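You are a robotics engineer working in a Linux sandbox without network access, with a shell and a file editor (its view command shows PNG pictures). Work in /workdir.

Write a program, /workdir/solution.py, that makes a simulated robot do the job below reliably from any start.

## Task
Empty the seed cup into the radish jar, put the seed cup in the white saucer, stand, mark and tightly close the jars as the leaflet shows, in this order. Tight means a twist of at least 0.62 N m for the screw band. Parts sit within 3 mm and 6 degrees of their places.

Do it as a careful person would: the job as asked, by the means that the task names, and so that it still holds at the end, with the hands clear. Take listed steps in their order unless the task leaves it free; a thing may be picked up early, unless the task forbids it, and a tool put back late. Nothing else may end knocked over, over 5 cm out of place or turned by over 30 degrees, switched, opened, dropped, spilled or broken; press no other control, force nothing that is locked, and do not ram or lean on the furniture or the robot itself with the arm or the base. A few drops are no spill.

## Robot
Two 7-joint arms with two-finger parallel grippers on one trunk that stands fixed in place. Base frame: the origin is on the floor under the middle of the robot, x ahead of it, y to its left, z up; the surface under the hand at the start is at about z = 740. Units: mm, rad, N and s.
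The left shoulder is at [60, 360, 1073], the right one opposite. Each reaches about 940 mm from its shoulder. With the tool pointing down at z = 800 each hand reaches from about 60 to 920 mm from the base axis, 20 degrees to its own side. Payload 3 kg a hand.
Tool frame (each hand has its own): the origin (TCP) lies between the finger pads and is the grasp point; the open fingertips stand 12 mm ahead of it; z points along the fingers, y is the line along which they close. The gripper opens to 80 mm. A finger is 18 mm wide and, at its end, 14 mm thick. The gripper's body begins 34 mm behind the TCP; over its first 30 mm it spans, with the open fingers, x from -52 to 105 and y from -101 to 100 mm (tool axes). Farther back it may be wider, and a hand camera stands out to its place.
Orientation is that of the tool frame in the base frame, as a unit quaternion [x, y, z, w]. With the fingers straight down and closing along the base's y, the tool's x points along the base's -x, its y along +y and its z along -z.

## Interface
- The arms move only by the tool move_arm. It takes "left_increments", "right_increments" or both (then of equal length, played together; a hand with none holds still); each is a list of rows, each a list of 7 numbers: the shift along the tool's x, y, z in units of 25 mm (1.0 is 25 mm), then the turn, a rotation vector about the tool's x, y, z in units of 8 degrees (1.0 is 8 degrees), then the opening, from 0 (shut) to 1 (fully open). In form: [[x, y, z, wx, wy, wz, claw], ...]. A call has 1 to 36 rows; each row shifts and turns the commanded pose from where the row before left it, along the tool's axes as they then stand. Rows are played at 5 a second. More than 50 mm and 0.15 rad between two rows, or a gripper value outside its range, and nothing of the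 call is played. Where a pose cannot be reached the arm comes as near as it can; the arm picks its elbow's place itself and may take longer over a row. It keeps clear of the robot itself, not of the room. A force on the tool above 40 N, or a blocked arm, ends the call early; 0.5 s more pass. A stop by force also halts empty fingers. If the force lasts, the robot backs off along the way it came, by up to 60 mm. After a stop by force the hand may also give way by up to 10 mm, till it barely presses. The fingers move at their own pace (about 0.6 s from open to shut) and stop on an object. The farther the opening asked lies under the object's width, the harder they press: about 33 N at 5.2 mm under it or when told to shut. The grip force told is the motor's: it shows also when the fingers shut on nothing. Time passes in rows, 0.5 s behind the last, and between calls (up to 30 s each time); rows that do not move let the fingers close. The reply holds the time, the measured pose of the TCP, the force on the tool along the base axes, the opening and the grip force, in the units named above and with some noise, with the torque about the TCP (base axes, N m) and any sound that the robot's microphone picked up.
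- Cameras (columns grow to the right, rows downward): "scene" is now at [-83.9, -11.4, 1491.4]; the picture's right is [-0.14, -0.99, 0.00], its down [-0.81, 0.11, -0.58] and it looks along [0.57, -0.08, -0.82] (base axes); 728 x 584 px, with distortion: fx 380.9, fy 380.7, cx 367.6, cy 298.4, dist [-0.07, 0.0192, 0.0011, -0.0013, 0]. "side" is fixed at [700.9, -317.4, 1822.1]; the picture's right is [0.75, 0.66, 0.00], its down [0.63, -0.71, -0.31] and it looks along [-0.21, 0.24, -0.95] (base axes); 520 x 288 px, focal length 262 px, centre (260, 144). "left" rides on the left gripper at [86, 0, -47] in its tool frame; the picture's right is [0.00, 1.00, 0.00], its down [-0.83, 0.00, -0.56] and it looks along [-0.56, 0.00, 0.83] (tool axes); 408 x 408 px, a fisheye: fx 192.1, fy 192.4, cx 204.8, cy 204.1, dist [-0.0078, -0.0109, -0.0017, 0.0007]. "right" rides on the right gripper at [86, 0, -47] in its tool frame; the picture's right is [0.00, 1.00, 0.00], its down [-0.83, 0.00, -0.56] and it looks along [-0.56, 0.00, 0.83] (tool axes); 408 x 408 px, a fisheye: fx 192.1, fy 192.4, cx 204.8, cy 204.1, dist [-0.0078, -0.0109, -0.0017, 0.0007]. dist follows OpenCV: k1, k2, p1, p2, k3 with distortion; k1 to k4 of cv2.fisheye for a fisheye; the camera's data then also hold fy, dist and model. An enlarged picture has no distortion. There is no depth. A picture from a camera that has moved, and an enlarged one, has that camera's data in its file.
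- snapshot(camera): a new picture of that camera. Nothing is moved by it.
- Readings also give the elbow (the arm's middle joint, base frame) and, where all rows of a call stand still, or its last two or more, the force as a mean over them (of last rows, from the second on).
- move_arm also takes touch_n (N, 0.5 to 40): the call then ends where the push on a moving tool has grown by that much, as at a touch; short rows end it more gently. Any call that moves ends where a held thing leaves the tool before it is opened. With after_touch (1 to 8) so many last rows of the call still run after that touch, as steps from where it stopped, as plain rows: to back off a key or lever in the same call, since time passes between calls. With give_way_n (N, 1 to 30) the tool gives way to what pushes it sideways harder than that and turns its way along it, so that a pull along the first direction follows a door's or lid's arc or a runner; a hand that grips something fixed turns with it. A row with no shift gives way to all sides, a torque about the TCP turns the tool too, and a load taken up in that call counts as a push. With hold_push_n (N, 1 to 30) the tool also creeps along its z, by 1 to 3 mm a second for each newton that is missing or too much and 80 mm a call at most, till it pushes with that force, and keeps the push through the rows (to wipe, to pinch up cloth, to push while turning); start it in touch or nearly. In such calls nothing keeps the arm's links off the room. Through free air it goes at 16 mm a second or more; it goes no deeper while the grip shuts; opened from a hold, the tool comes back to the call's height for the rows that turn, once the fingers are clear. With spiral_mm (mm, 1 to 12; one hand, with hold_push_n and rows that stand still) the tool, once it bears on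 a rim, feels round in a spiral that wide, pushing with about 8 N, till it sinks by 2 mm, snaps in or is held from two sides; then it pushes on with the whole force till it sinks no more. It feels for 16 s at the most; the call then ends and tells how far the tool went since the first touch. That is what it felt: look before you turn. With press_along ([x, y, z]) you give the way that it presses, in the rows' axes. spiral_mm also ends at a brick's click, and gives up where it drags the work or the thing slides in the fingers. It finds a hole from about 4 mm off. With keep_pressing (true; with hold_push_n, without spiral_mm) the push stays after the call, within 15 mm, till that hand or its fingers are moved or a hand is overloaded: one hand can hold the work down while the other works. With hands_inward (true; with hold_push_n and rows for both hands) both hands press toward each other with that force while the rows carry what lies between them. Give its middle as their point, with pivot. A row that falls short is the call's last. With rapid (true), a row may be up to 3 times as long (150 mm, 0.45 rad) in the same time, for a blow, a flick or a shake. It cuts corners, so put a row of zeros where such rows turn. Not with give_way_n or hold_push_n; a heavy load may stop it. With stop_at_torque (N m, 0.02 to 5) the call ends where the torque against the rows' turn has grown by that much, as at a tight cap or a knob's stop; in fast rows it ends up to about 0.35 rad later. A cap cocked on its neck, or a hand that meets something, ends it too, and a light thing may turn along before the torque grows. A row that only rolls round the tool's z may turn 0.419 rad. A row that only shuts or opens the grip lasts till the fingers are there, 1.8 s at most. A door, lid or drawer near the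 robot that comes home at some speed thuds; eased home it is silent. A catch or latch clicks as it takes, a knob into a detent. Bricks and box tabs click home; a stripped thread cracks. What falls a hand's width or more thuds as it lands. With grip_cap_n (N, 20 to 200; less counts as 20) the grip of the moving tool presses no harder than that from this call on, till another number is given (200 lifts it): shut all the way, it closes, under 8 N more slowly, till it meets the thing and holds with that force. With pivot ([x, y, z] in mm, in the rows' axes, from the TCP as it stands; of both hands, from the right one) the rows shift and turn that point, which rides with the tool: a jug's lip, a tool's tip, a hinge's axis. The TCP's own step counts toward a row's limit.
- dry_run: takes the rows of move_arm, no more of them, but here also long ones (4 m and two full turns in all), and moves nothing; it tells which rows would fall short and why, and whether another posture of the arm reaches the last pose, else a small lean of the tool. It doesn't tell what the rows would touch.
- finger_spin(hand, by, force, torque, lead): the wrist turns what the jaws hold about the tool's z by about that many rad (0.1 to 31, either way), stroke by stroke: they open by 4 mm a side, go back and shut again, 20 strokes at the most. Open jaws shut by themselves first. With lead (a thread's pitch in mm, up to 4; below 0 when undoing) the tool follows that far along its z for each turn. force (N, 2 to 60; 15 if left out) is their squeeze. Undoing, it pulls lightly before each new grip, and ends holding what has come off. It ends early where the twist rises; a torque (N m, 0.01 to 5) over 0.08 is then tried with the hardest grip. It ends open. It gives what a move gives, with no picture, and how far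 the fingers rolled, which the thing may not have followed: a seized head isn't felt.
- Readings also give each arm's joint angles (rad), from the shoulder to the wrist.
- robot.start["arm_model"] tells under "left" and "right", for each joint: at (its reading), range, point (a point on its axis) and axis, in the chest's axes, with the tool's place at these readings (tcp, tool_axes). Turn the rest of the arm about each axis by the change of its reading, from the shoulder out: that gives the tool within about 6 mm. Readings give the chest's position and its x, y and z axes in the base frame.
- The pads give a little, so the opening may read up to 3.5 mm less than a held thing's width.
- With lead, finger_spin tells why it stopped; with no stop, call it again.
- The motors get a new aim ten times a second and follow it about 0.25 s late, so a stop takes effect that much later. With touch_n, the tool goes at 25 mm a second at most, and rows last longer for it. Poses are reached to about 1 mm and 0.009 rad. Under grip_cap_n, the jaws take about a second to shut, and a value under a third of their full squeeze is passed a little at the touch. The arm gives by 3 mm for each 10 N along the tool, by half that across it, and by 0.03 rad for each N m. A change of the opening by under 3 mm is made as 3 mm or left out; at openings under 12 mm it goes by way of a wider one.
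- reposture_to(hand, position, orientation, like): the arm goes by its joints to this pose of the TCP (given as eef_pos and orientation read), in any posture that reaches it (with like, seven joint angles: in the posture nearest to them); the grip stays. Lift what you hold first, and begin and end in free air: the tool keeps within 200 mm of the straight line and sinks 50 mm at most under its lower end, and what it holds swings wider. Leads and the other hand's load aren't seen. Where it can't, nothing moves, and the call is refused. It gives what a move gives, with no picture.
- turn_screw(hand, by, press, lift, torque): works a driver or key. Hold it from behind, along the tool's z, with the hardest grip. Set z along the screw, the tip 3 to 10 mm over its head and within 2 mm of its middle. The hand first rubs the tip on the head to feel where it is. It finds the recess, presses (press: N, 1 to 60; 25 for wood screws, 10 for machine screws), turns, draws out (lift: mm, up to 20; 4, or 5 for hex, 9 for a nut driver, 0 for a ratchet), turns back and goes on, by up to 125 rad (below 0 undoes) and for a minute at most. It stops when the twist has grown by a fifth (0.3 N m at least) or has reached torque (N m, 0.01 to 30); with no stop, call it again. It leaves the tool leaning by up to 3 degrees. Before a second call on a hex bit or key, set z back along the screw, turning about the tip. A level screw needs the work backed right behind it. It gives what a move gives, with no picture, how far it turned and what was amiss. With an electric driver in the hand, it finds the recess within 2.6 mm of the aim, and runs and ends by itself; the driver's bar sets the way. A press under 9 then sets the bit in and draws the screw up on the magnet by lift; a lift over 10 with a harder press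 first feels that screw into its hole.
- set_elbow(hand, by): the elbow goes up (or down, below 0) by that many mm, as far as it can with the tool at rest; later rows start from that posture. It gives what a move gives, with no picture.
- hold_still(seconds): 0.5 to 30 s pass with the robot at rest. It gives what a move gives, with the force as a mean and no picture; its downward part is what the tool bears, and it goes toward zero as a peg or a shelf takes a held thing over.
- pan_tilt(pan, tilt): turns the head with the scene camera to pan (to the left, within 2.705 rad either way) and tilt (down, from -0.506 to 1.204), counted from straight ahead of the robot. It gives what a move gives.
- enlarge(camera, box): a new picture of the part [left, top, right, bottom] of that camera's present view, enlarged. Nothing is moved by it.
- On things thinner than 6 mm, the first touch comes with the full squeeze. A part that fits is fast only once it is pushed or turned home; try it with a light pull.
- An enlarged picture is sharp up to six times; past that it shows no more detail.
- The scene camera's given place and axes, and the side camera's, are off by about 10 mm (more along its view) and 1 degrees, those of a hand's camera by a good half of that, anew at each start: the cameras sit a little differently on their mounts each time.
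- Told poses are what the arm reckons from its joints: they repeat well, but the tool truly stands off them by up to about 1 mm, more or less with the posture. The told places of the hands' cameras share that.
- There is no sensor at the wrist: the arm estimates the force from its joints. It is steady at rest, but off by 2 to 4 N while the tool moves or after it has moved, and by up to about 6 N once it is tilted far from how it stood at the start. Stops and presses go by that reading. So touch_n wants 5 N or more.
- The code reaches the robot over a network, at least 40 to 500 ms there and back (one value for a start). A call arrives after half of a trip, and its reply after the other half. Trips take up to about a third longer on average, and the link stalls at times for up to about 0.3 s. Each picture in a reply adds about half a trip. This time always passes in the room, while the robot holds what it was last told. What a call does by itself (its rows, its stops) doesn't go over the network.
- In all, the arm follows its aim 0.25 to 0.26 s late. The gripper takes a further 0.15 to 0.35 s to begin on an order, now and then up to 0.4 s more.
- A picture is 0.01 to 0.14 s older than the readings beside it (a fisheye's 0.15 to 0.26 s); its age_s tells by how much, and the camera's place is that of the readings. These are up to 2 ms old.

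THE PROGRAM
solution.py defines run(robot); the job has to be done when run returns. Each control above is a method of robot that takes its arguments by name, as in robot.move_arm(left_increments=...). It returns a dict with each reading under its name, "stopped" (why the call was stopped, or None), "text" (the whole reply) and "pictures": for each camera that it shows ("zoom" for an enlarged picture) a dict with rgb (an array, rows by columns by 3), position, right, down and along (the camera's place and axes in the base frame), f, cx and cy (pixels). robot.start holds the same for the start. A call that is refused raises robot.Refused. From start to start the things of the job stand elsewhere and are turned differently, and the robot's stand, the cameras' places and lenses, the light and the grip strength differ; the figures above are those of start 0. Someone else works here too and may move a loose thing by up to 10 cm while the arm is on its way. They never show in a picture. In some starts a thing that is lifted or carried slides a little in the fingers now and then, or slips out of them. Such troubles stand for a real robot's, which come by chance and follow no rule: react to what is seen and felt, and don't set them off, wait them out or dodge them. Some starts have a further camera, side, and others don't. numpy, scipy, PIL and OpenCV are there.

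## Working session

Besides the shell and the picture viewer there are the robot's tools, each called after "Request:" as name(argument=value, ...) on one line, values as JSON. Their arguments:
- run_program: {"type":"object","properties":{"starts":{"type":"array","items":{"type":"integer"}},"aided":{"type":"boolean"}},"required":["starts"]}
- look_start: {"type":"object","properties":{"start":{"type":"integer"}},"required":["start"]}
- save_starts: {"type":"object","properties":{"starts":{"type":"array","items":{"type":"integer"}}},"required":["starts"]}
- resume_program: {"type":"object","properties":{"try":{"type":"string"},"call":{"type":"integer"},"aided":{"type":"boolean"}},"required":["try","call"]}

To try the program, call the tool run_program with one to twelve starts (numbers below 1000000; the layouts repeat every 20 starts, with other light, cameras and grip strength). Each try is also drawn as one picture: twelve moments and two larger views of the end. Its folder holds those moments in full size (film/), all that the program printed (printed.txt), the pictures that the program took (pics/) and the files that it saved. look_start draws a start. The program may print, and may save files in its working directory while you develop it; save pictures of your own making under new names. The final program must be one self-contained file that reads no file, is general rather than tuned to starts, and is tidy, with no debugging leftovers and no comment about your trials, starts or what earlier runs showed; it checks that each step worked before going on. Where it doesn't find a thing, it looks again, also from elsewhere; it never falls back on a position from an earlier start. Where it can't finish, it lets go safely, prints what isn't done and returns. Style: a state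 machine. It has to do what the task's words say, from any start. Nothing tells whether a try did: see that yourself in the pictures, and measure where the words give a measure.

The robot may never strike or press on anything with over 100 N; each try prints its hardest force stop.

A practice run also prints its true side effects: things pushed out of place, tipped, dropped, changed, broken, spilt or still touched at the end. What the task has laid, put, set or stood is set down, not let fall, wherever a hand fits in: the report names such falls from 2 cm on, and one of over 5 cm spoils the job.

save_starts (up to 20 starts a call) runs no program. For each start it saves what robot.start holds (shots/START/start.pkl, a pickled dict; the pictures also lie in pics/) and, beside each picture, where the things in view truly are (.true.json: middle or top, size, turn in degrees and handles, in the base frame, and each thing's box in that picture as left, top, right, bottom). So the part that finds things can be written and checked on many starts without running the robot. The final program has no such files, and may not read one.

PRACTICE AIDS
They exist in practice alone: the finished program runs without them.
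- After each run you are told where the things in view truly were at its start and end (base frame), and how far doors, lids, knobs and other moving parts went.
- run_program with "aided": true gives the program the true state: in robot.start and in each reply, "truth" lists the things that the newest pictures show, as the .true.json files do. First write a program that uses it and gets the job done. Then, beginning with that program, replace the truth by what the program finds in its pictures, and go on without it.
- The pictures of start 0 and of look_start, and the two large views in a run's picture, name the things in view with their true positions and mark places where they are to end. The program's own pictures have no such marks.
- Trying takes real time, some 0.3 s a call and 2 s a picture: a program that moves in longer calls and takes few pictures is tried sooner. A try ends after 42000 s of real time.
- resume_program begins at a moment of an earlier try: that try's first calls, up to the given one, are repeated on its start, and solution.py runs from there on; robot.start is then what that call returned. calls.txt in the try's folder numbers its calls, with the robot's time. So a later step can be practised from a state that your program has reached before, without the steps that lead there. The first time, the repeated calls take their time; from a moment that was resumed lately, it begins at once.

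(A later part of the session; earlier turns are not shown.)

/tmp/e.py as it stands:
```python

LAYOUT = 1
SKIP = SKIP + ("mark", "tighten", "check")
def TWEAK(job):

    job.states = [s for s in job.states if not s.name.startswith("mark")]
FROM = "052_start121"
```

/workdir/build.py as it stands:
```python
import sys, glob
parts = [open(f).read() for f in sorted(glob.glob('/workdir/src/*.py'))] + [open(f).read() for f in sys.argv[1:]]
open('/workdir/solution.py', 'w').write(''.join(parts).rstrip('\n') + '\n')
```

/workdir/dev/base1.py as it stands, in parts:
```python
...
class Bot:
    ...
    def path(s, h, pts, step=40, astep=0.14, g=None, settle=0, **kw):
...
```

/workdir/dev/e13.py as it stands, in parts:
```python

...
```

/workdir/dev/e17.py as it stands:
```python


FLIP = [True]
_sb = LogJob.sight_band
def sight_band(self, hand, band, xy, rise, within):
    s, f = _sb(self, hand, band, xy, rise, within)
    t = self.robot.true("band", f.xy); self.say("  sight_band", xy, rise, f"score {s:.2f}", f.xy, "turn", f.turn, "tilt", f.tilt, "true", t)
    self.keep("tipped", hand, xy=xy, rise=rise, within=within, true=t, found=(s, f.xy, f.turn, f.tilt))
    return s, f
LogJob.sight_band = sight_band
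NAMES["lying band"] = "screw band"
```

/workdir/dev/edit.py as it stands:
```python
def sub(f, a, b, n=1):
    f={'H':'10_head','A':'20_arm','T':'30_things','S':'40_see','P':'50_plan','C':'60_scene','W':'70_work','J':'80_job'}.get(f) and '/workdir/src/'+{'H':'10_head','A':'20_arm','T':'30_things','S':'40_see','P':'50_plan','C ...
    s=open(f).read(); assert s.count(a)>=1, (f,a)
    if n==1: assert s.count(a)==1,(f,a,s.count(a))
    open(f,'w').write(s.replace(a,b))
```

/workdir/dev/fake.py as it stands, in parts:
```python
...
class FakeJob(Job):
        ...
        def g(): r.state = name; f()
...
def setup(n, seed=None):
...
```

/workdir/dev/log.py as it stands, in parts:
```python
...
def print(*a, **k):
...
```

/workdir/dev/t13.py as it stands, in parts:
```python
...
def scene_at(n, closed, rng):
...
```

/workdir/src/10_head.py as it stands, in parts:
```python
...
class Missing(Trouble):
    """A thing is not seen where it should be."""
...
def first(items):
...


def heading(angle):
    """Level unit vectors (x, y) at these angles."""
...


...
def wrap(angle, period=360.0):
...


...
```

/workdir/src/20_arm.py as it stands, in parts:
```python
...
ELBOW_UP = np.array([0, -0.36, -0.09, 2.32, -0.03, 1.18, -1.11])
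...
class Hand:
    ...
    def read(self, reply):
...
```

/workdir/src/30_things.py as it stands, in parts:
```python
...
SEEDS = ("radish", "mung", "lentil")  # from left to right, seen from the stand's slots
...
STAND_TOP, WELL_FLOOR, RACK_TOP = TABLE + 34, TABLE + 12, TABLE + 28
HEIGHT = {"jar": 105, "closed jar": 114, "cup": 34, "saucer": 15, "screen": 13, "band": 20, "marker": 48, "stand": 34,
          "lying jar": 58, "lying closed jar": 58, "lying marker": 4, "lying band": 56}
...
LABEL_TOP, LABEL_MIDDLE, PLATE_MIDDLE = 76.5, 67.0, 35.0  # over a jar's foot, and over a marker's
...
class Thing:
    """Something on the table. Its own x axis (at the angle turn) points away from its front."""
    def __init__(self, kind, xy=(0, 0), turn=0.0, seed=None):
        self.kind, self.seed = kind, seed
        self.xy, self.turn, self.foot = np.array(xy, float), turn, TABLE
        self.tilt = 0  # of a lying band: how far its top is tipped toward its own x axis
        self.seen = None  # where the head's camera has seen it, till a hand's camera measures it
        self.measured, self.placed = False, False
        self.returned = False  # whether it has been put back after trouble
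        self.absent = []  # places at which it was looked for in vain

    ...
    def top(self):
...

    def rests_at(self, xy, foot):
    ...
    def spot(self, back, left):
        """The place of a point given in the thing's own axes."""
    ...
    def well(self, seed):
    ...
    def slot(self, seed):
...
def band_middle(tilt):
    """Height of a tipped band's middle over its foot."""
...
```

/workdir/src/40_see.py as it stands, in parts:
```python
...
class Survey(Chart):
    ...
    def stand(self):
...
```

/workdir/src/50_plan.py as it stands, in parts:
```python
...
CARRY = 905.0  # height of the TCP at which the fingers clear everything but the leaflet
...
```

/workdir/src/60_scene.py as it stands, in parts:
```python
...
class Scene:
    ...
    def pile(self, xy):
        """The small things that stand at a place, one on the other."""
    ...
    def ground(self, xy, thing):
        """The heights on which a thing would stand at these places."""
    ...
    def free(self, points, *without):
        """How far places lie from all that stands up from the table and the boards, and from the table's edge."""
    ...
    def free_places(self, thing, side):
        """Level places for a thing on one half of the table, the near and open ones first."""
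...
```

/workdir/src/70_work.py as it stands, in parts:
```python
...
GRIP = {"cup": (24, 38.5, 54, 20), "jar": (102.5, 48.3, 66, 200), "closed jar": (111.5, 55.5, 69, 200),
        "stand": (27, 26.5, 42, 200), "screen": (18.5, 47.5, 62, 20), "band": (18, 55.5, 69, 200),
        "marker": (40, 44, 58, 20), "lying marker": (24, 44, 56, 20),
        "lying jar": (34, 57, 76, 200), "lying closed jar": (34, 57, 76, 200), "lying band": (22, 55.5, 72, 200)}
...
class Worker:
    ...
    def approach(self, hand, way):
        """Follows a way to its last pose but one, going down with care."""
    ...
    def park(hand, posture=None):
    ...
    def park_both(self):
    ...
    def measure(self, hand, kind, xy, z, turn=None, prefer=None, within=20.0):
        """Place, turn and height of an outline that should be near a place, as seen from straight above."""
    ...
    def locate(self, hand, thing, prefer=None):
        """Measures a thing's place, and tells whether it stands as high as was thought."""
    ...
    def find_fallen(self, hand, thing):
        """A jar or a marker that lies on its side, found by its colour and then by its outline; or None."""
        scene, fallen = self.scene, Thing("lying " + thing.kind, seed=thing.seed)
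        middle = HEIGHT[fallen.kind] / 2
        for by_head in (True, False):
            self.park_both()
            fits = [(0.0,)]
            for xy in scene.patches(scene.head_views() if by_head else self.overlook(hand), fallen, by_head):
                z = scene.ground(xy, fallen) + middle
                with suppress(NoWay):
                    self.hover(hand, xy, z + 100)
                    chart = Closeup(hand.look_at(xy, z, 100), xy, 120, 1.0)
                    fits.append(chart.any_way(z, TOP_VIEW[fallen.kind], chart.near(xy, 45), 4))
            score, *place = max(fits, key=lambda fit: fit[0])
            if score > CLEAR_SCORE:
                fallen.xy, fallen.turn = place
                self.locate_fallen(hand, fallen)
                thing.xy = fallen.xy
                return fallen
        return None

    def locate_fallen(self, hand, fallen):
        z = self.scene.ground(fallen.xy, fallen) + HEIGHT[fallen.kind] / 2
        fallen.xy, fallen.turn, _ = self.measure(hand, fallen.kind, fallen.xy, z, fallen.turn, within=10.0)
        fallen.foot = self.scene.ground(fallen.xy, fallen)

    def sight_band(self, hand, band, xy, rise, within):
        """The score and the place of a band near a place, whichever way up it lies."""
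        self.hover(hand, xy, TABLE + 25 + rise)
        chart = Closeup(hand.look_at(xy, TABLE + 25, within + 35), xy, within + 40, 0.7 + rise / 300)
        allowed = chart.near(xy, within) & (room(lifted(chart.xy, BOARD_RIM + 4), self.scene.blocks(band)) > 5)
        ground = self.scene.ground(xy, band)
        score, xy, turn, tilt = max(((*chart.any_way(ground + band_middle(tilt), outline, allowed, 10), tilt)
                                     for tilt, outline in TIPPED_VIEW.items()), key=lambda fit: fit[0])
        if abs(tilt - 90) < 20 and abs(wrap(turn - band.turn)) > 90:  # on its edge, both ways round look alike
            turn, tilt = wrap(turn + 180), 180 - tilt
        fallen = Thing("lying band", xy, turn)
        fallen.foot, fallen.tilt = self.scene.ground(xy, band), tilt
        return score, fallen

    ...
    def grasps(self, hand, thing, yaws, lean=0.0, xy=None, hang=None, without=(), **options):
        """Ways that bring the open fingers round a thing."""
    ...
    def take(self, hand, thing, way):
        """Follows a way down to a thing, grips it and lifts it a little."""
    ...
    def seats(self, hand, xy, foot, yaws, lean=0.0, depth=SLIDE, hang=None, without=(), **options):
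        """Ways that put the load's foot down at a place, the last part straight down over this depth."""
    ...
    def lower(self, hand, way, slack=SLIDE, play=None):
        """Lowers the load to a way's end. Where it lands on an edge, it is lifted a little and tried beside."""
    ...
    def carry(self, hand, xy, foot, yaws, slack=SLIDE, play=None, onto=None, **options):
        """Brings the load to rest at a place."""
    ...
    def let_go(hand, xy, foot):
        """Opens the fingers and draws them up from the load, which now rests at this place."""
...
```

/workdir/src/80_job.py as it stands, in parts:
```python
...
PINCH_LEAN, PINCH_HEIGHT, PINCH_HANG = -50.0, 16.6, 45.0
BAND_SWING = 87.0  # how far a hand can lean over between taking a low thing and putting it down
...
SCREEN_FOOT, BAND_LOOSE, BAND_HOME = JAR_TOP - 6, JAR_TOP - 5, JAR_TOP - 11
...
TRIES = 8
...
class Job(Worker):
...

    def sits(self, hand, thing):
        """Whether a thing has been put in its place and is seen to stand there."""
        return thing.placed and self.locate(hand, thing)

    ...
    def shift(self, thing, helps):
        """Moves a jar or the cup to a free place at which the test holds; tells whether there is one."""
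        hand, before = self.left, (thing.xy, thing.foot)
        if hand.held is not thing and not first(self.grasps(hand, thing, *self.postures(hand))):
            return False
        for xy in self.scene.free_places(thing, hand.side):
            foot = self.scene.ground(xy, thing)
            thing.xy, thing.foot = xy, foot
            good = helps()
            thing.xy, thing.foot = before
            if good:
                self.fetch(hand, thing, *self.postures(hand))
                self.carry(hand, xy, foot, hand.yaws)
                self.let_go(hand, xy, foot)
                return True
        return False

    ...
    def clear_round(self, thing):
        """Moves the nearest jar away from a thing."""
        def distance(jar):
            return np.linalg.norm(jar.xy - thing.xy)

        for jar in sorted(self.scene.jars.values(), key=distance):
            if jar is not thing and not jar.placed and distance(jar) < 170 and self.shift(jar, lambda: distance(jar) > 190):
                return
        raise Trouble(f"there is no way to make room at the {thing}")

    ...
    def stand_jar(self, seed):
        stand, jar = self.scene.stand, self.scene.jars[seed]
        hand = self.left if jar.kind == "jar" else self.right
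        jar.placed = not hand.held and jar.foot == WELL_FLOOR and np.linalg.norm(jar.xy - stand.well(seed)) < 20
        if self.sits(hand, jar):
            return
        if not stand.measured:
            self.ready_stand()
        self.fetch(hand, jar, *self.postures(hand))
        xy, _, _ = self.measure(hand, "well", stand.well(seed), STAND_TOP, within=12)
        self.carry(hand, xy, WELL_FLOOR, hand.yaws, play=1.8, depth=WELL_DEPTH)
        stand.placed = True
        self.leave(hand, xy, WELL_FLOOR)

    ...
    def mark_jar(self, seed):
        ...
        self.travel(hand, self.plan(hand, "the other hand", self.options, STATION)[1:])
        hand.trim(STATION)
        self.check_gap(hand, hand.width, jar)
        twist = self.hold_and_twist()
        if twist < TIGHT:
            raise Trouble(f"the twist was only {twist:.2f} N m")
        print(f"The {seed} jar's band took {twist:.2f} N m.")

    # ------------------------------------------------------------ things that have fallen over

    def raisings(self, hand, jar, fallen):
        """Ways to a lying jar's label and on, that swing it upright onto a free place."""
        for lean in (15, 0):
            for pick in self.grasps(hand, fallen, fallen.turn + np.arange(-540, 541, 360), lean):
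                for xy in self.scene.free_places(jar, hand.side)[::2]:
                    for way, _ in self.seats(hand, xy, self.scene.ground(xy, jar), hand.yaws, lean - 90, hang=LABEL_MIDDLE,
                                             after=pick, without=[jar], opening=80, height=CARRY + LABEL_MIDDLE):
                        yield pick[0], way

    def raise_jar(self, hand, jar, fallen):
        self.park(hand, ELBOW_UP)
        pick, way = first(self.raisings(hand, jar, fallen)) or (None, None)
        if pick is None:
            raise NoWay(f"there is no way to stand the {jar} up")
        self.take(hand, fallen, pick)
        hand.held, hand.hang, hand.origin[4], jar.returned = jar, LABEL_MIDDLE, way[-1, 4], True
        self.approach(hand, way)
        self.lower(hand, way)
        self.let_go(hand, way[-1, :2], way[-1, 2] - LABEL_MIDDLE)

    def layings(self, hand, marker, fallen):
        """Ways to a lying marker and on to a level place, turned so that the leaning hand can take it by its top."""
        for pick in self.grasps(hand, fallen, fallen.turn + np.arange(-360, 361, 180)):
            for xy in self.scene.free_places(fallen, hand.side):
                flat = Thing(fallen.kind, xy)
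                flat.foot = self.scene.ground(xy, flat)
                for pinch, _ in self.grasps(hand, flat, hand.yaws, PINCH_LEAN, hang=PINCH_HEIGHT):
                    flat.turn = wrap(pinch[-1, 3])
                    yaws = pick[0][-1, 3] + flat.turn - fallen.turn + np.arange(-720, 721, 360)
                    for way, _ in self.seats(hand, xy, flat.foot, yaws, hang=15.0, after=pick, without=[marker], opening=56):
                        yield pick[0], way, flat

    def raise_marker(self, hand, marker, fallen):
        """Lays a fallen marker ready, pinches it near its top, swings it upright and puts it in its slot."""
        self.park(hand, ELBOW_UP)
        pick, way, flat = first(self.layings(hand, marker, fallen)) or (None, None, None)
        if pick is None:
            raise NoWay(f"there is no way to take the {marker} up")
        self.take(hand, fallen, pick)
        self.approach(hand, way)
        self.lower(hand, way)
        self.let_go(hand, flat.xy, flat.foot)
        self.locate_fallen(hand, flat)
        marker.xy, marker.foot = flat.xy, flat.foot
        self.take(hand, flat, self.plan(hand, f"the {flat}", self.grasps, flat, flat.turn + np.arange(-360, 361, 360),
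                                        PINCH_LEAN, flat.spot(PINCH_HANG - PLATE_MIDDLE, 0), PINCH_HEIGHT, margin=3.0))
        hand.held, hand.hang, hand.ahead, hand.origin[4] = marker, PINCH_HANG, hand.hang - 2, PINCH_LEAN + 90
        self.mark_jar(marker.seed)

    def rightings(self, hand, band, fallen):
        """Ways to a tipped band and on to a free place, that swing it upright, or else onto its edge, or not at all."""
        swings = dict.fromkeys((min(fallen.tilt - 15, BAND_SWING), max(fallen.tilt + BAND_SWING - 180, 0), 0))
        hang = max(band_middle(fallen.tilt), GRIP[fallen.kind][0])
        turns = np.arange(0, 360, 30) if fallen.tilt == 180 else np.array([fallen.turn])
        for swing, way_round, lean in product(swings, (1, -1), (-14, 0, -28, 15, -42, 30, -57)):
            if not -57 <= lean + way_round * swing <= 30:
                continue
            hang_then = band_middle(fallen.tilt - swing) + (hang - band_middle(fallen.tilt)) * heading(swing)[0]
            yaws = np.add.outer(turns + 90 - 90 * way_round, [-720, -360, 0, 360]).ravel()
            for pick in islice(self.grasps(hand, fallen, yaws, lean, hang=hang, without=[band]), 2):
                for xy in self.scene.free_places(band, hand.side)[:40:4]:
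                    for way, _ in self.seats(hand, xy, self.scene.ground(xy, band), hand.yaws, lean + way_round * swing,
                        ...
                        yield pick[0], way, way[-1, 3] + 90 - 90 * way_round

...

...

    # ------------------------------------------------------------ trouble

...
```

```bash
cd /workdir && rm -rf bak/src_v7 && cp -r src bak/src_v7 && python3 - <<'EOF'
import re
p='/workdir/src/80_job.py'; s=open(p).read()
a=s.index('    # ------------------------------------------------------------ things that have fallen over')
b=s.index('    # ------------------------------------------------------------ trouble')
new='''    # ------------------------------------------------------------ things that have fallen over

    def swings(self, hand, thing, fallen, yaws, lean, swing, rise):
        """Ways to a fallen thing and on to a free place, where the hand leans on by the swing and ends this much higher."""
        hang, _, opening, _ = GRIP[fallen.kind]
        hang = max(hang, band_middle(fallen.tilt))
        for pick in islice(self.grasps(hand, fallen, yaws, lean, hang=hang, without=[thing]), 2):
            for xy in self.scene.free_places(thing, hand.side)[::3]:
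                for way, _ in self.seats(hand, xy, self.scene.ground(xy, thing), hand.yaws, lean + swing, hang=hang + rise,
                                         after=pick, without=[thing], opening=opening, height=CARRY + hang + rise):
                    yield pick[0], way

    def ways_up(self, hand, thing, fallen):
        """Ways that stand a jar up, that swing a band upright or else onto its edge, or that pinch a marker's top."""
        rounds = np.arange(-720, 721, 360)
        if thing.kind == "marker":
            for pinch, _ in self.grasps(hand, fallen, fallen.turn + rounds, PINCH_LEAN, fallen.spot(PINCH_HANG - PLATE_MIDDLE, 0),
                                        PINCH_HEIGHT, without=[thing], margin=3.0):
                yield pinch, None
        elif thing.kind == "band":
            swing = min(fallen.tilt - 15, BAND_SWING)
            middle, then = band_middle(fallen.tilt), band_middle(fallen.tilt - swing)
            rise = then - middle - max(GRIP[fallen.kind][0] - middle, 0) * (1 - heading(swing)[0])
            turns = np.arange(0, 360, 30) if fallen.tilt == 180 else np.array([fallen.turn])
            for sense, lean in product((1, -1), (-14, 0, -28, 15, -42, 30, -57)):
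                if -57 <= lean + sense * swing <= 30:
                    yaws = np.add.outer(turns + 90 - 90 * sense, rounds).ravel()
                    yield from self.swings(hand, thing, fallen, yaws, lean, sense * swing, rise)
        else:
            for lean in (15, 0):
                yield from self.swings(hand, thing, fallen, fallen.turn + rounds, lean, -90, LABEL_MIDDLE - GRIP[fallen.kind][0])

    def stand_up(self, hand, thing, fallen, pick, way):
        """Follows one of the ways up. A marker goes straight into its slot."""
        self.take(hand, fallen, pick)
        if thing.kind == "marker":
            hand.held, hand.hang, hand.ahead, hand.origin[4] = thing, PINCH_HANG, hand.hang - 2, PINCH_LEAN + 90
            return self.mark_jar(thing.seed)
        xy, foot = way[-1, :2], self.scene.ground(way[-1, :2], thing)
        hand.held, hand.hang, hand.origin[4], thing.returned = thing, way[-1, 2] - foot, way[-1, 4], True
        thing.tips_to = way[-1, 3] + 180 * (way[-1, 4] < pick[-1, 4])
        self.approach(hand, way)
        self.lower(hand, way)
        self.let_go(hand, xy, foot)

    def lay_ready(self, hand, thing, fallen):
        """Lays a fallen thing on a free place, turned so that there is a way up; tells whether it can."""
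        for lean in (0, -14, 15, -28, 30):
            for pick, way in self.swings(hand, thing, fallen, fallen.turn + np.arange(-720, 721, 180), lean, 0, 0):
                flat = Thing(fallen.kind, way[-1, :2], fallen.turn + way[-1, 3] - pick[-1, 3])
                flat.foot, flat.tilt = self.scene.ground(flat.xy, flat), fallen.tilt
                if self.scene.free(flat.spot(-45, 0), thing) > 35 and first(self.ways_up(hand, thing, flat)):
                    self.take(hand, fallen, pick)
                    self.carry(hand, flat.xy, flat.foot, way[-1, 3], hang=max(hand.hang, 15), without=[thing])
                    self.let_go(hand, flat.xy, flat.foot)
                    thing.xy, thing.foot, thing.tips_to = flat.xy, flat.foot, flat.turn
                    return True
        return False

    def pick_up(self, thing):
        """Looks once more for a thing that was missed. If it has fallen over, it is stood up step by step."""
        hand = self.hand_for(thing)
        for _ in range(TRIES):
            with suppress(Missing, NoWay):
                return self.locate(hand, thing)
            fallen = (self.find_band if thing.kind == "band" else self.find_fallen)(hand, thing)
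            if not fallen:
                break
            thing.rests_at(fallen.xy, fallen.foot)
            if thing.kind != "band" or fallen.tilt > 15:
                self.park(hand, ELBOW_UP)
                ways = first(self.ways_up(hand, thing, fallen))
                if ways:
                    self.stand_up(hand, thing, fallen, *ways)
                elif not self.lay_ready(hand, thing, fallen):
                    self.clear_round(thing)

'''
s=s[:a]+new+s[b:]
open(p,'w').write(s)
EOF
cd dev && python3 - <<'EOF'
from edit import sub
sub('J','''        """Moves a jar or the cup to a free place at which the test holds; tells whether there is one."""
        hand, before = self.left, (thing.xy, thing.foot)''','''        """Moves a jar or the cup to a free place at which the test holds; tells whether there is one."""
        hand, before = self.hand_for(thing), (thing.xy, thing.foot)''')
sub('J','''            if jar is not thing and not jar.placed and distance(jar) < 170 and self.shift(jar, lambda: distance(jar) > 190):
                return''','''            bare = self.scene.pile(jar.xy) == [jar]
            if jar is not thing and bare and distance(jar) < 170 and self.shift(jar, lambda: distance(jar) > 190):
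                return''')
sub('J','''    def sits(self, hand, thing):''','''    def hand_for(self, thing):
        return self.left if thing.kind in ("jar", "cup") else self.right

    def sits(self, hand, thing):''')
sub('J','''        hand = self.left if jar.kind == "jar" else self.right
''','''        hand = self.hand_for(jar)
''')
sub('T','''        self.tilt = 0  # of a lying band: how far its top is tipped toward its own x axis
''','''        self.tilt = 0  # of a lying band: how far its top is tipped toward its own x axis
        self.tips_to = 0.0  # where the top pointed when it was last laid down
''')
sub('W','abs(wrap(turn - band.turn)) > 90','abs(wrap(turn - band.tips_to)) > 90')
sub('W','''                self.locate_fallen(hand, fallen)
                thing.xy = fallen.xy
                return fallen
        return None

    def locate_fallen(self, hand, fallen):
        z = self.scene.ground(fallen.xy, fallen) + HEIGHT[fallen.kind] / 2
        fallen.xy, fallen.turn, _ = self.measure(hand, fallen.kind, fallen.xy, z, fallen.turn, within=10.0)
        fallen.foot = self.scene.ground(fallen.xy, fallen)
''','''                z = scene.ground(fallen.xy, fallen) + middle
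                fallen.xy, fallen.turn, _ = self.measure(hand, fallen.kind, fallen.xy, z, fallen.turn, within=10.0)
                fallen.foot = scene.ground(fallen.xy, fallen)
                return fallen
        return None
''')
EOF
grep -n "thing.turn = turn or\|locate_fallen" /workdir/src/*.py /workdir/dev/*.py | head
```

```text
/workdir/src/70_work.py:152:        thing.turn = turn or 0.0
```

```bash
cd /workdir/dev && python3 - <<'EOF'
from edit import sub
sub('J','yield from self.swings(hand, thing, fallen, fallen.turn + rounds, lean, -90, LABEL_MIDDLE - GRIP[fallen.kind][0])',
 'yield from self.swings(hand, thing, fallen, fallen.turn + 180 + rounds, lean, -90, LABEL_MIDDLE - GRIP[fallen.kind][0])')
EOF
cd /workdir && python3 build.py && cat > dev/t16.py <<'EOF'
"""offline: the whole pick_up loop for lying jars. usage: t16.py layouts closed n"""
import sys; sys.path[:0]=['/workdir','/workdir/dev']
from t13 import *
for n in eval(sys.argv[1]):
    rng=np.random.default_rng(n); out=[]
    for _ in range(int(sys.argv[3])):
        try: j,jar,f=scene_at(n,int(sys.argv[2]),rng)
        except Exception as e: out.append('skip'); continue
        j.park_both(); t0=time.time(); st=dict(f=f); steps=[]
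        def locate(hand,thing,prefer=None,_l=j.locate):
            if thing is jar and st['f']: raise Missing('')
            return _l(hand,thing,prefer)
        def stand_up(hand,thing,fallen,*w,_s=j.stand_up): _s(hand,thing,fallen,*w); st['f']=None; steps.append('up')
        def lay(hand,thing,fallen,_s=j.lay_ready):
            r=_s(hand,thing,fallen)
            if r: g=Thing(f.kind,thing.xy,thing.tips_to,jar.seed); g.foot=thing.foot; st['f']=g; steps.append('lay')
            return r
        def clear(thing,_s=j.clear_round): steps.append('clear'); _s(thing)
        j.locate,j.stand_up,j.lay_ready,j.clear_round=locate,stand_up,lay,clear; j.find_fallen=lambda h,t:(j.park_both(),st['f'])[1]
        try: j.pick_up(jar)
        except Trouble as e: steps.append(f'FAIL{f.xy.round()}')
        out.append('+'.join(steps)+(f'({time.time()-t0:.0f}s)' if time.time()-t0>15 else ''))
    print(n,*out,flush=True)
EOF
(OMP_NUM_THREADS=1 timeout 500 python3 dev/t16.py "[0,1,2,3,4,5,6,7,9,10]" 0 6 > /tmp/a.txt 2>&1 & OMP_NUM_THREADS=1 timeout 500 python3 dev/t16.py "[0,1,2,3,4,5,6,7,9,10]" 1 4 > /tmp/b.txt 2>&1; wait; cat /tmp/a.txt; echo; cat /tmp/b.txt) | cut -c1-250
```

```text
   LIMIT  left [ 760.  280.  972. -165.  -75.] [1.84 0.96 1.8  0.83 0.42 0.64 1.4 ] 14.0
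   LIMIT  left [ 718.  206.  999. -120.   -0.] [1.87 0.91 1.89 0.95 0.4  0.67 1.73] 21.0
0 up up lay+up up up lay+up
1 up up up clear+up up lay+up
2 up up clear+up clear+FAIL[699. 214.] clear+FAIL[690. 214.] clear+clear+clear+FAIL[713.  57.]
3 up clear+up clear+up up up up
4 up up up lay+up up up
5 lay+up lay+up up up clear+FAIL[731.  73.] up
   LIMIT  left [ 600.  260.  972. -150.  -75.] [1.04 0.29 1.27 0.47 1.56 0.11 0.27] 22.0
   LIMIT  left [ 600.  260.  834. -150.  -75.] [1.04 0.03 1.33 0.47 2.22 0.31 2.64] 0.0
   LIMIT  left [ 600.  260.  834. -150.  -75.] [1.06 0.03 1.6  0.58 2.4  0.34 2.83] 0.0
   LIMIT  left [ 600.  260.  813. -150.  -75.] [ 1.07 -0.    1.64  0.61  2.42  0.35  2.86] 0.0
   LIMIT  left [ 600.  260.  813. -150.  -75.] [ 1.07 -0.    1.64  0.61  2.42  0.35  2.86] 0.0
   LIMIT  left [ 600.  260.  843. -150.  -75.] [1.06 0.02 1.59 0.57 2.39 0.33 2.82] 0.0
6 lay+up clear+up clear+clear+clear+FAIL[735.   3.] lay+up lay+up lay+up
7 up up up up up up
9 lay+up up clear+FAIL[757. 101.] up up up
10 clear+clear+FAIL[710. 171.] lay+up up up up up

0 up clear+clear+clear+FAIL[808. -35.] clear+clear+FAIL[ 581. -105.] clear+clear+FAIL[ 592. -121.]
1 clear+clear+FAIL[706.  58.] lay+up lay+up up
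2 up clear+clear+up up lay+up
3 lay+up lay+up lay+up up
   LIMIT  right [ 500. -400. 1120.   60.    0.] [2.59 0.62 2.55 0.03 2.81 1.59 0.88] 3.0
4 up lay+up up clear+clear+lay+up
5 clear+clear+clear+FAIL[637.  10.] up lay+up up
6 up clear+clear+FAIL[ 542. -107.] up clear+clear+FAIL[ 539. -127.]
7 lay+up lay+up clear+clear+FAIL[511.  91.] clear+clear+FAIL[ 662. -112.]
9 up clear+clear+clear+FAIL[736. 127.] up up
10 up up up up
```

```bash
cd /workdir && python3 build.py dev/log.py dev/res.py dev/e13.py dev/e17.py /tmp/e.py; cat dev/e15.py; cut -c1-150 runs/052_start122/log.txt | grep -n -B3 -A3 "left the tool" | head -30
```

```text
def run(robot):
    import pickle
    d = pickle.load(open(f"/workdir/runs/044_start{START}/lying.pkl", "rb"))
    robot = Spy(Resumed(robot, START % 20)); job = LogJob(robot); sc = job.scene
    for h in job.hands: h.goal = h.home.copy()
    pool = [*sc.fixtures, sc.stand, sc.saucer, sc.cup, *sc.parts]
    for kind, seed, xy, turn, foot, placed in d["scene"]["things"]:
        t = next(t for t in pool if t.kind == kind.replace("closed ", "") and t.seed == seed and t not in sc.known and t not in (sc.screens["mung"], sc.bands["mung"]))
        t.kind, t.xy, t.turn, t.foot, t.placed, t.measured = kind, xy, turn, foot, placed, True; sc.known.append(t)
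    sc.pairs = d["scene"]["pairs"]
    bands, sc.bands = sc.bands, {k: b for k, b in sc.bands.items() if k != "mung"}
    sc.screens["mung"].placed = bands["mung"].placed = True
    job.calibrate(job.right); job.calibrate(job.left)
    any_way = Closeup.any_way
    def spy(self, *a): r = any_way(self, *a); job.say("  any_way", self.middle, round(r[0], 2), r[1], r[2]); return r
    Closeup.any_way = spy
    for t in sorted(d["truth"], key=lambda t: "marker" in t["name"]):
        if t["name"].endswith(("jar", "marker")) and t["tilt"] > 30:
            seed, kind = t["name"].split(); thing = (sc.jars if kind == "jar" else sc.markers)[seed]; job.say(t["name"], t["centre"])
            for k in range(3):
                try:
                    job.free_hands(); job.look_round(); job.pick_up(thing); job.park_both(); break
                except (Trouble, robot.Refused) as e: print("Trying", thing, e)
            builtins.print([(u["name"], u["centre"], u["tilt"]) for u in robot.snapshot(camera="scene")["truth"] if u["name"] == t["name"]])
24-[95 174s] stand the radish jar
25-[98 178s]   sight jar h 194 aside 2 score 0.89 [730.8 298.5] moved [ 0.1 -0.1] dz 1.2 err None tilt None
26-[104 185s]   sight label h 92 aside 86 score 0.72 [730.7 298.7] moved [-0.   0.1] dz 0.1 err None tilt None
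27:   [109] stopped: stopped in row 3 (left hand): the held thing left the tool; the commanded pose is now the measured one
28:Trying to stand the radish jar: the left hand was stopped in row 3 (left hand): the held thing left the tool; the commanded pose is now the measured o
29-[118 204s] stand the radish jar
30-[121 221s]   sight jar h 194 aside 2 score 0.90 [733.1 298.4] moved [0.1 3.3] dz 0.9 err None tilt None
31-[127 228s]   sight label h 93 aside 85 score 0.70 [732.9 299. ] moved [-0.2  0.6] dz 0.0 err None tilt None
--
42-[175 303s]   sight jar h 195 aside 1 score 0.90 [765.8 208.4] moved [-0.4 -0. ] dz 1.7 err None tilt None
43-[181 309s]   sight label h 93 aside 85 score 0.71 [765.9 208.9] moved [0.1 0.5] dz 0.5 err None tilt None
44-   [186] heard: thud
45:   [186] stopped: stopped in row 6 (left hand): the held thing left the tool; the commanded pose is now the measured one
46:Trying to stand the lentil jar: the left hand was stopped in row 6 (left hand): the held thing left the tool; the commanded pose is now the measured o
47-[193 324s]   overlook left
48-[200 336s]   overlook right
49-[207 342s] stand the lentil jar
```

Request:
resume_program(try="052_start121", call=425, aided=true)

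```text
start 121: the program ran to its end; ended at 1966 s after 565 calls; force stops 0; side effects: none; picture: runs/059_start121/film.png
truly, at the start (base frame, mm): seed cup middle [541.0, 193.0, 763.0], turned 171.0 degrees; radish jar middle [675.0, 238.0, 798.0], turned 23.0 degrees; cup saucer top [559.0, 321.0, 750.0], turned 70.0 degrees; wooden jar stand middle [615.0, -37.0, 757.0], turned 14.0 degrees; radish marker middle [695.0, -395.0, 770.0], turned -90.0 degrees; sprouting screen middle [492.0, -208.0, 752.0], turned -81.0 degrees; mung jar middle [709.0, 391.0, 798.0], turned -18.0 degrees; mung marker middle [695.0, -235.0, 770.0], turned -90.0 degrees; sprouting screen middle [495.0, -315.0, 752.0], turned -90.0 degrees; lentil jar middle [516.0, 104.0, 792.0], turned 84.0 degrees; lentil marker middle [695.0, -315.0, 770.0], turned -90.0 degrees; sprouting screen middle [518.0, -404.0, 752.0], turned -19.0 degrees; screw band middle [590.0, -227.0, 756.0], turned 90.0 degrees; screw band middle [606.0, -315.0, 756.0], turned -50.0 degrees; screw band middle [607.0, -405.0, 756.0], turned 90.0 degrees; band board middle [595.0, -315.0, 754.0], turned -90.0 degrees
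truly, at the end (base frame, mm): seed cup middle [559.0, 320.0, 767.0], turned -84.0 degrees; radish jar middle [524.0, -16.0, 804.0], turned 85.0 degrees; cup saucer top [559.0, 321.0, 750.0], turned 70.0 degrees; wooden jar stand middle [610.0, -30.0, 757.0], turned 0.0 degrees; radish marker middle [695.0, -395.0, 770.0], turned -90.0 degrees; sprouting screen middle [525.0, -16.0, 857.0], turned -30.0 degrees; mung jar middle [611.0, -16.0, 804.0], turned 92.0 degrees; mung marker middle [695.0, -235.0, 770.0], turned -90.0 degrees; sprouting screen middle [611.0, -15.0, 857.0], turned -24.0 degrees; lentil jar middle [696.0, -15.0, 804.0], turned 24.0 degrees; lentil marker middle [695.0, -315.0, 770.0], turned -90.0 degrees; sprouting screen middle [698.0, -15.0, 857.0], turned 17.0 degrees; screw band middle [524.0, -16.0, 856.0], turned 173.0 degrees; screw band middle [611.0, -16.0, 856.0], turned 59.0 degrees; screw band middle [634.0, -219.0, 773.0], turned -45.0 degrees; white saucer middle [559.0, 321.0, 753.0], turned 70.0 degrees
Trying to put a band on the lentil jar: no band is seen where it was
Trying to recover: there is no way to make room at the band
Trying to recover: there is no way to make room at the band
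Trying to recover: there is no way to make room at the band
Trying to recover: there is no way to make room at the band
Trying to recover: there is no way to make room at the band
Trying to recover: there is no way to make room at the band
Trying to recover: there is no way to make room at the band
Trying to recover: there is no way to make room at the band
Not done: put a band on the lentil jar; take the hands away
```

```bash
cd /workdir && cut -c1-210 runs/059_start121/log.txt | grep -v "score 0\.[0-3][0-9] " | grep -v "\] 200 score" | head -40
```

```text
[5 811s] put a band on the lentil jar
Trying to put a band on the lentil jar: no band is seen where it was
[13 833s]   overlook left
[20 844s]   overlook right
[36 870s]   sight_band [ 607.8  -105.63] 0 score 0.62 [ 616.4  -110.33] turn 90.0 tilt 135 true (array([ 616., -110.,  766.]), 139, -164.0, [735.0, 797.0])
[47 895s]    took lying band yaw 90 own [-0.6  0.3] dz -1.2 tilt 139 gap 55.5 grip 26.0
[53 907s]    over lying band yaw 45 own [-0.28  0.14] dz -1.4 tilt 139 gap 55.5 grip 26.1
[54 913s]    landed [-0.6  -0.1   0.63] 
[59 918s]   sight band h 195 aside 1 score 0.73 [ 632.86 -214.89] moved [12.86  5.11] dz -7.0 err [ 0.86 -0.89] tilt 180
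[62 922s]   sight band h 195 aside 1 score 0.69 [ 632.89 -215.29] moved [ 0.03 -0.4 ] dz -7.0 err [ 0.89 -1.29] tilt 180
[63 922s]   sight upturned band h 202 aside 1 score 0.80 [ 632.47 -214.33] moved [-0.42  0.95] dz 6.7 err [ 0.47 -0.33] tilt 180
[64 922s]   sight band h 202 aside 1 score 0.68 [ 632.9  -215.34] moved [ 0.01 -0.06] dz 0.1 err [ 0.9  -1.34] tilt 180
[70 934s]   sight_band [ 635.13 -213.2 ] 0 score 0.86 [ 632.53 -214.4 ] turn 70.0 tilt 180 true (array([ 632., -214.,  756.]), 180, 165.0, [746.0, 766.0])
[82 960s]    took lying band yaw 180 own [0.5 0. ] dz -12.5 tilt 180 gap 54.9 grip 26.3
[88 976s]    over band yaw 45 own [12.37  0.07] dz 0.4 tilt 93 gap 54.9 grip 26.4
[89 982s]    landed [-0.6  -0.3  -0.81] 
[100 1000s]   sight_band [ 640.6  -215.93] 0 score 0.48 [ 633.8  -221.33] turn 50.0 tilt 90 true (array([ 634., -219.,  773.]), 90, -45.0, [735.0, 812.0])
[106 1013s]   sight_band [ 636.1 -225.5] 0 score 0.47 [ 634.2 -219.7] turn 50.0 tilt 90 true (array([ 634., -219.,  773.]), 90, -45.0, [735.0, 812.0])
Trying to recover: there is no way to make room at the band
[139 1093s]   overlook left
[146 1105s]   overlook right
[162 1130s]   sight_band [ 636.1 -225.5] 0 score 0.46 [ 634.9 -219.7] turn 50.0 tilt 90 true (array([ 634., -219.,  773.]), 90, -45.0, [735.0, 812.0])
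[168 1143s]   sight_band [ 643.33 -214.57] 0 score 0.46 [ 633.73 -221.37] turn 50.0 tilt 90 true (array([ 634., -219.,  773.]), 90, -45.0, [735.0, 812.0])
Trying to recover: there is no way to make room at the band
[201 1222s]   overlook left
[208 1234s]   overlook right
[230 1270s]   sight_band [ 643.33 -214.57] 0 score 0.47 [ 633.73 -221.37] turn 50.0 tilt 90 true (array([ 634., -219.,  773.]), 90, -45.0, [735.0, 812.0])
Trying to recover: there is no way to make room at the band
[260 1338s]   overlook left
[267 1349s]   overlook right
[283 1373s]   sight_band [ 630.63 -221.4 ] 0 score 0.47 [ 635.03 -219.8 ] turn 50.0 tilt 90 true (array([ 634., -219.,  773.]), 90, -45.0, [735.0, 812.0])
[289 1386s]   sight_band [ 643.33 -214.57] 0 score 0.45 [ 633.73 -221.37] turn 50.0 tilt 90 true (array([ 634., -219.,  773.]), 90, -45.0, [735.0, 812.0])
Trying to recover: there is no way to make room at the band
[319 1456s]   overlook left
[326 1468s]   overlook right
[342 1492s]   sight_band [ 634.73 -224.13] 0 score 0.44 [ 634.23 -219.73] turn 50.0 tilt 90 true (array([ 634., -219.,  773.]), 90, -45.0, [735.0, 812.0])
[348 1505s]   sight_band [ 639.23 -215.93] 0 score 0.46 [ 633.83 -220.63] turn 50.0 tilt 90 true (array([ 634., -219.,  773.]), 90, -45.0, [735.0, 812.0])
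Trying to recover: there is no way to make room at the band
[381 1584s]   overlook left
[388 1595s]   overlook right
```

```bash
cd /workdir && python3 build.py && cat > dev/t15.py <<'EOF'
"""offline: on-edge band"""
import sys; sys.path[:0]=['/workdir','/workdir/dev']
from fake import *
j=setup(1); sc=j.scene; h=j.right
sc.stand.xy,sc.stand.turn=np.array([610.,-30]),90
for s in SEEDS:
    sc.jars[s].rests_at(sc.stand.well(s),WELL_FLOOR); sc.jars[s].placed=True
    sc.screens[s].rests_at(sc.jars[s].xy,SCREEN_FOOT)
    if s!='lentil': sc.bands[s].rests_at(sc.jars[s].xy,BAND_HOME)
band=sc.bands['lentil']; j.park_both()
f=Thing('lying band',(634,-219),50); f.foot=746; f.tilt=90; band.rests_at(f.xy,746)
print(sc.free_places(band,-1)[::3].tolist())
print('picks',[(l,bool(first(j.grasps(h,f,50+np.arange(-720,721,180),l,hang=28,without=[band])))) for l in (0,-14,15)])
print(first(j.swings(h,band,f,50+np.arange(-720,721,180),0,0,0)))
t0=time.time(); print(j.lay_ready(h,band,f), band.xy, band.tips_to, time.time()-t0)
EOF
OMP_NUM_THREADS=1 timeout 550 python3 dev/t15.py
```

```text
[[620.0, -240.0], [600.0, -260.0], [580.0, -260.0], [580.0, -280.0], [600.0, -300.0], [580.0, -300.0], [600.0, -320.0], [580.0, -320.0], [620.0, -340.0], [600.0, -340.0], [500.0, -240.0], [500.0, -260.0], [600.0, -360.0], [520.0, -320.0], [560.0, -360.0], [520.0, -340.0], [580.0, -380.0], [520.0, -360.0], [520.0, -380.0]]
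picks [(0, False), (-14, False), (15, False)]
None
False [ 634. -219.] 0.0 0.013603925704956055
```

```bash
cd /workdir/dev && python3 - <<'EOF'
from edit import sub
sub('C','tall = [other.xy for other in (self.cup, *self.jars.values()) if other is not thing]','tall = [other.xy for other in (self.cup, *self.jars.values(), *self.markers.values()) if other is not thing]')
sub('J','for pick in islice(self.grasps(hand, fallen, yaws, lean, hang=hang, without=[thing]), 2):','for pick in islice(self.grasps(hand, fallen, yaws, lean, hang=hang, without=[thing], margin=2.5), 2):')
EOF
cd /workdir && python3 build.py && OMP_NUM_THREADS=1 timeout 550 python3 dev/t15.py | cut -c1-300; python3 build.py dev/log.py dev/res.py dev/e13.py dev/e17.py /tmp/e.py
```

```text
[[520.0, -240.0], [540.0, -260.0], [500.0, -240.0], [560.0, -240.0], [520.0, -320.0], [560.0, -280.0], [500.0, -320.0], [560.0, -300.0], [580.0, -280.0], [540.0, -360.0], [600.0, -260.0], [560.0, -340.0], [620.0, -240.0], [580.0, -320.0], [620.0, -280.0], [580.0, -360.0], [620.0, -300.0], [620.0, -3
picks [(0, False), (-14, False), (15, False)]
(array([[ 500., -400., 1120.,   60.,    0.],
       [ 500., -400., 1120.,   60.,    0.],
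       [ 634., -219.,  905.,   50.,    0.],
       [ 634., -219.,  824.,   50.,    0.],
       [ 634., -219.,  774.,   50.,    0.]]), array([[ 634., -219.,  774.,   50.,    0.],
       [ 634., -219.,  933.,   50.,    0.],
       [ 520., -240.,  933.,   45.,    0.],
       [ 520., -240.,  795.,   45.,    0.],
       [ 520., -240.,  774.,   45.,    0.]]))
True [ 520. -240.] 45.0 0.3374474048614502
```

Request:
resume_program(try="052_start121", call=425, aided=true)

```text
start 121: the program ran to its end; ended at 2253 s after 657 calls; force stops 0; side effects: none; picture: runs/060_start121/film.png
truly, at the start (base frame, mm): seed cup middle [541.0, 193.0, 763.0], turned 171.0 degrees; radish jar middle [675.0, 238.0, 798.0], turned 23.0 degrees; cup saucer top [559.0, 321.0, 750.0], turned 70.0 degrees; wooden jar stand middle [615.0, -37.0, 757.0], turned 14.0 degrees; radish marker middle [695.0, -395.0, 770.0], turned -90.0 degrees; sprouting screen middle [492.0, -208.0, 752.0], turned -81.0 degrees; mung jar middle [709.0, 391.0, 798.0], turned -18.0 degrees; mung marker middle [695.0, -235.0, 770.0], turned -90.0 degrees; sprouting screen middle [495.0, -315.0, 752.0], turned -90.0 degrees; lentil jar middle [516.0, 104.0, 792.0], turned 84.0 degrees; lentil marker middle [695.0, -315.0, 770.0], turned -90.0 degrees; sprouting screen middle [518.0, -404.0, 752.0], turned -19.0 degrees; screw band middle [590.0, -227.0, 756.0], turned 90.0 degrees; screw band middle [606.0, -315.0, 756.0], turned -50.0 degrees; screw band middle [607.0, -405.0, 756.0], turned 90.0 degrees; band board middle [595.0, -315.0, 754.0], turned -90.0 degrees
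truly, at the end (base frame, mm): seed cup middle [559.0, 320.0, 767.0], turned -84.0 degrees; radish jar middle [525.0, -16.0, 804.0], turned 85.0 degrees; cup saucer top [559.0, 321.0, 750.0], turned 70.0 degrees; wooden jar stand middle [610.0, -29.0, 757.0], turned 0.0 degrees; radish marker middle [695.0, -395.0, 770.0], turned -90.0 degrees; sprouting screen middle [525.0, -16.0, 857.0], turned -30.0 degrees; mung jar middle [611.0, -14.0, 804.0], turned 93.0 degrees; mung marker middle [695.0, -235.0, 770.0], turned -90.0 degrees; sprouting screen middle [611.0, -15.0, 857.0], turned -23.0 degrees; lentil jar middle [697.0, -14.0, 804.0], turned 24.0 degrees; lentil marker middle [695.0, -315.0, 770.0], turned -90.0 degrees; sprouting screen middle [698.0, -14.0, 857.0], turned 17.0 degrees; screw band middle [525.0, -16.0, 856.0], turned 173.0 degrees; screw band middle [611.0, -14.0, 856.0], turned 103.0 degrees; screw band middle [518.0, -218.0, 774.0], turned 153.0 degrees; white saucer middle [559.0, 321.0, 753.0], turned 70.0 degrees
Trying to put a band on the lentil jar: no band is seen where it was
Trying to recover: something is in the way of the fingers at the lying band
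Trying to recover: something is in the way of the fingers at the lying band
Trying to recover: something is in the way of the fingers at the lying band
Trying to recover: something is in the way of the fingers at the lying band
Trying to recover: something is in the way of the fingers at the lying band
Trying to recover: something is in the way of the fingers at the lying band
Trying to recover: something is in the way of the fingers at the lying band
Trying to recover: something is in the way of the fingers at the lying band
Not done: put a band on the lentil jar; take the hands away
```

```bash
cd /workdir && cut -c1-230 runs/060_start121/log.txt | grep -v "score 0\.[0-3][0-9] " | grep -v "\] 200 score" | sed -n 5,42p
```

```text
[36 868s]   sight_band [ 611.9 -107. ] 0 score 0.61 [ 616.3 -110.3] turn 90.0 tilt 135 true (array([ 616., -110.,  766.]), 139, -164.0, [735.0, 797.0])
[47 891s]    took lying band yaw 90 own [-1.1  0.1] dz -0.8 tilt 139 gap 55.5 grip 26.4
[53 904s]    over lying band yaw 90 own [-0.4  0.3] dz -1.9 tilt 139 gap 55.5 grip 26.1
[54 909s]    landed [ 0.5  -0.1   0.73] 
[59 915s]   sight band h 196 aside 1 score 0.63 [ 521.49 -208.03] moved [ 1.49 11.97] dz -12.9 err [0.49 0.97] tilt 176
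[62 918s]   sight band h 195 aside 1 score 0.64 [ 521.64 -208.77] moved [ 0.16 -0.74] dz -13.3 err [0.64 0.23] tilt 176
[63 918s]   sight upturned band h 208 aside 2 score 0.64 [ 521.58 -208.37] moved [-0.07  0.4 ] dz 10.8 err [0.58 0.63] tilt 176
[64 918s]   sight band h 208 aside 2 score 0.62 [ 521.61 -208.71] moved [-0.03  0.06] dz 0.4 err [0.61 0.29] tilt 176
[70 930s]   sight_band [ 521.7  -210.47] 0 score 0.78 [ 521.2  -208.87] turn 170.0 tilt 180 true (array([ 521., -209.,  758.]), 176, -161.0, [745.0, 771.0])
[81 953s]    took lying band yaw 30 own [-1.3   0.75] dz -10.7 tilt 176 gap 54.9 grip 25.4
[87 968s]    over band yaw 60 own [10.02  0.24] dz -1.2 tilt 91 gap 54.9 grip 25.7
[88 973s]    landed [-0.6   0.1   0.39] 
[99 991s]   sight_band [ 524.43 -209.1 ] 0 score 0.49 [ 523.93 -211.7 ] turn 60.0 tilt 90 true (array([ 524., -211.,  773.]), 90, 154.0, [741.0, 806.0])
[134 1080s]    took lying band yaw 60 own [0.53 0.08] dz -0.4 tilt 90 gap 55.5 grip 25.8
[140 1092s]    over lying band yaw 60 own [0.69 0.4 ] dz -0.1 tilt 90 gap 55.5 grip 25.5
[141 1097s]    landed [-0.2  0.5  0.1] 
[152 1115s]   sight_band [ 518.97 -217.3 ] 0 score 0.49 [ 518.47 -218.5 ] turn 60.0 tilt 90 true (array([ 518., -218.,  774.]), 90, 153.0, [743.0, 805.0])
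   [190] stopped: stopped in row 10 (right hand): the arm was blocked (hand on something outside); the commanded pose is now the measured one
Trying to recover: something is in the way of the fingers at the lying band
[195 1226s]   overlook left
[202 1238s]   overlook right
[218 1264s]   sight_band [ 518.97 -217.3 ] 0 score 0.48 [ 518.47 -218.5 ] turn 60.0 tilt 90 true (array([ 518., -218.,  774.]), 90, 153.0, [743.0, 805.0])
   [256] stopped: stopped in row 10 (right hand): the arm was blocked (hand on something outside); the commanded pose is now the measured one
Trying to recover: something is in the way of the fingers at the lying band
[261 1377s]   overlook left
[268 1389s]   overlook right
[284 1414s]   sight_band [ 518.97 -217.3 ] 0 score 0.50 [ 518.47 -218.5 ] turn 60.0 tilt 90 true (array([ 518., -218.,  774.]), 90, 153.0, [743.0, 805.0])
   [322] stopped: stopped in row 10 (right hand): the arm was blocked (hand on something outside); the commanded pose is now the measured one
Trying to recover: something is in the way of the fingers at the lying band
[327 1525s]   overlook left
[334 1538s]   overlook right
[350 1564s]   sight_band [ 518.97 -217.3 ] 0 score 0.49 [ 518.47 -219.2 ] turn 60.0 tilt 90 true (array([ 518., -218.,  774.]), 90, 153.0, [743.0, 805.0])
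   [388] stopped: stopped in row 10 (right hand): the arm was blocked (hand on something outside); the commanded pose is now the measured one
Trying to recover: something is in the way of the fingers at the lying band
[393 1674s]   overlook left
[400 1686s]   overlook right
[416 1711s]   sight_band [ 518.97 -217.3 ] 0 score 0.49 [ 517.77 -218.5 ] turn 60.0 tilt 90 true (array([ 518., -218.,  774.]), 90, 153.0, [743.0, 805.0])
   [454] stopped: stopped in row 10 (right hand): the arm was blocked (hand on something outside); the commanded pose is now the measured one
```

```bash
cd /workdir && ls runs/060_start121 runs/060_start121/film; awk 'NR>=610 && NR<=620' runs/060_start121/calls.txt | cut -c1-300; grep -n "blocked" runs/060_start121/calls.txt | head -3 | cut -c1-400
```

```text
runs/060_start121:
calls.txt
film
film.png
log.txt
pics
printed.txt
solution.py
views.pkl

runs/060_start121/film:
00_807s.png
01_819s.png
02_913s.png
03_1020s.png
04_1136s.png
05_1269s.png
06_1336s.png
07_1488s.png
08_1653s.png
09_1834s.png
10_2043s.png
11_2253s.png
610 1194.9 s enlarge
611 1204.8 s move_arm
612 1206.5 s reposture_to
613 1209.4 s move_arm
614 1213.6 s move_arm
615 1214.6 s move_arm
616 1215.6 s move_arm
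617 1216.6 s move_arm
618 1219.4 s move_arm
619 1220.8 s move_arm
620 1222.2 s move_arm
```

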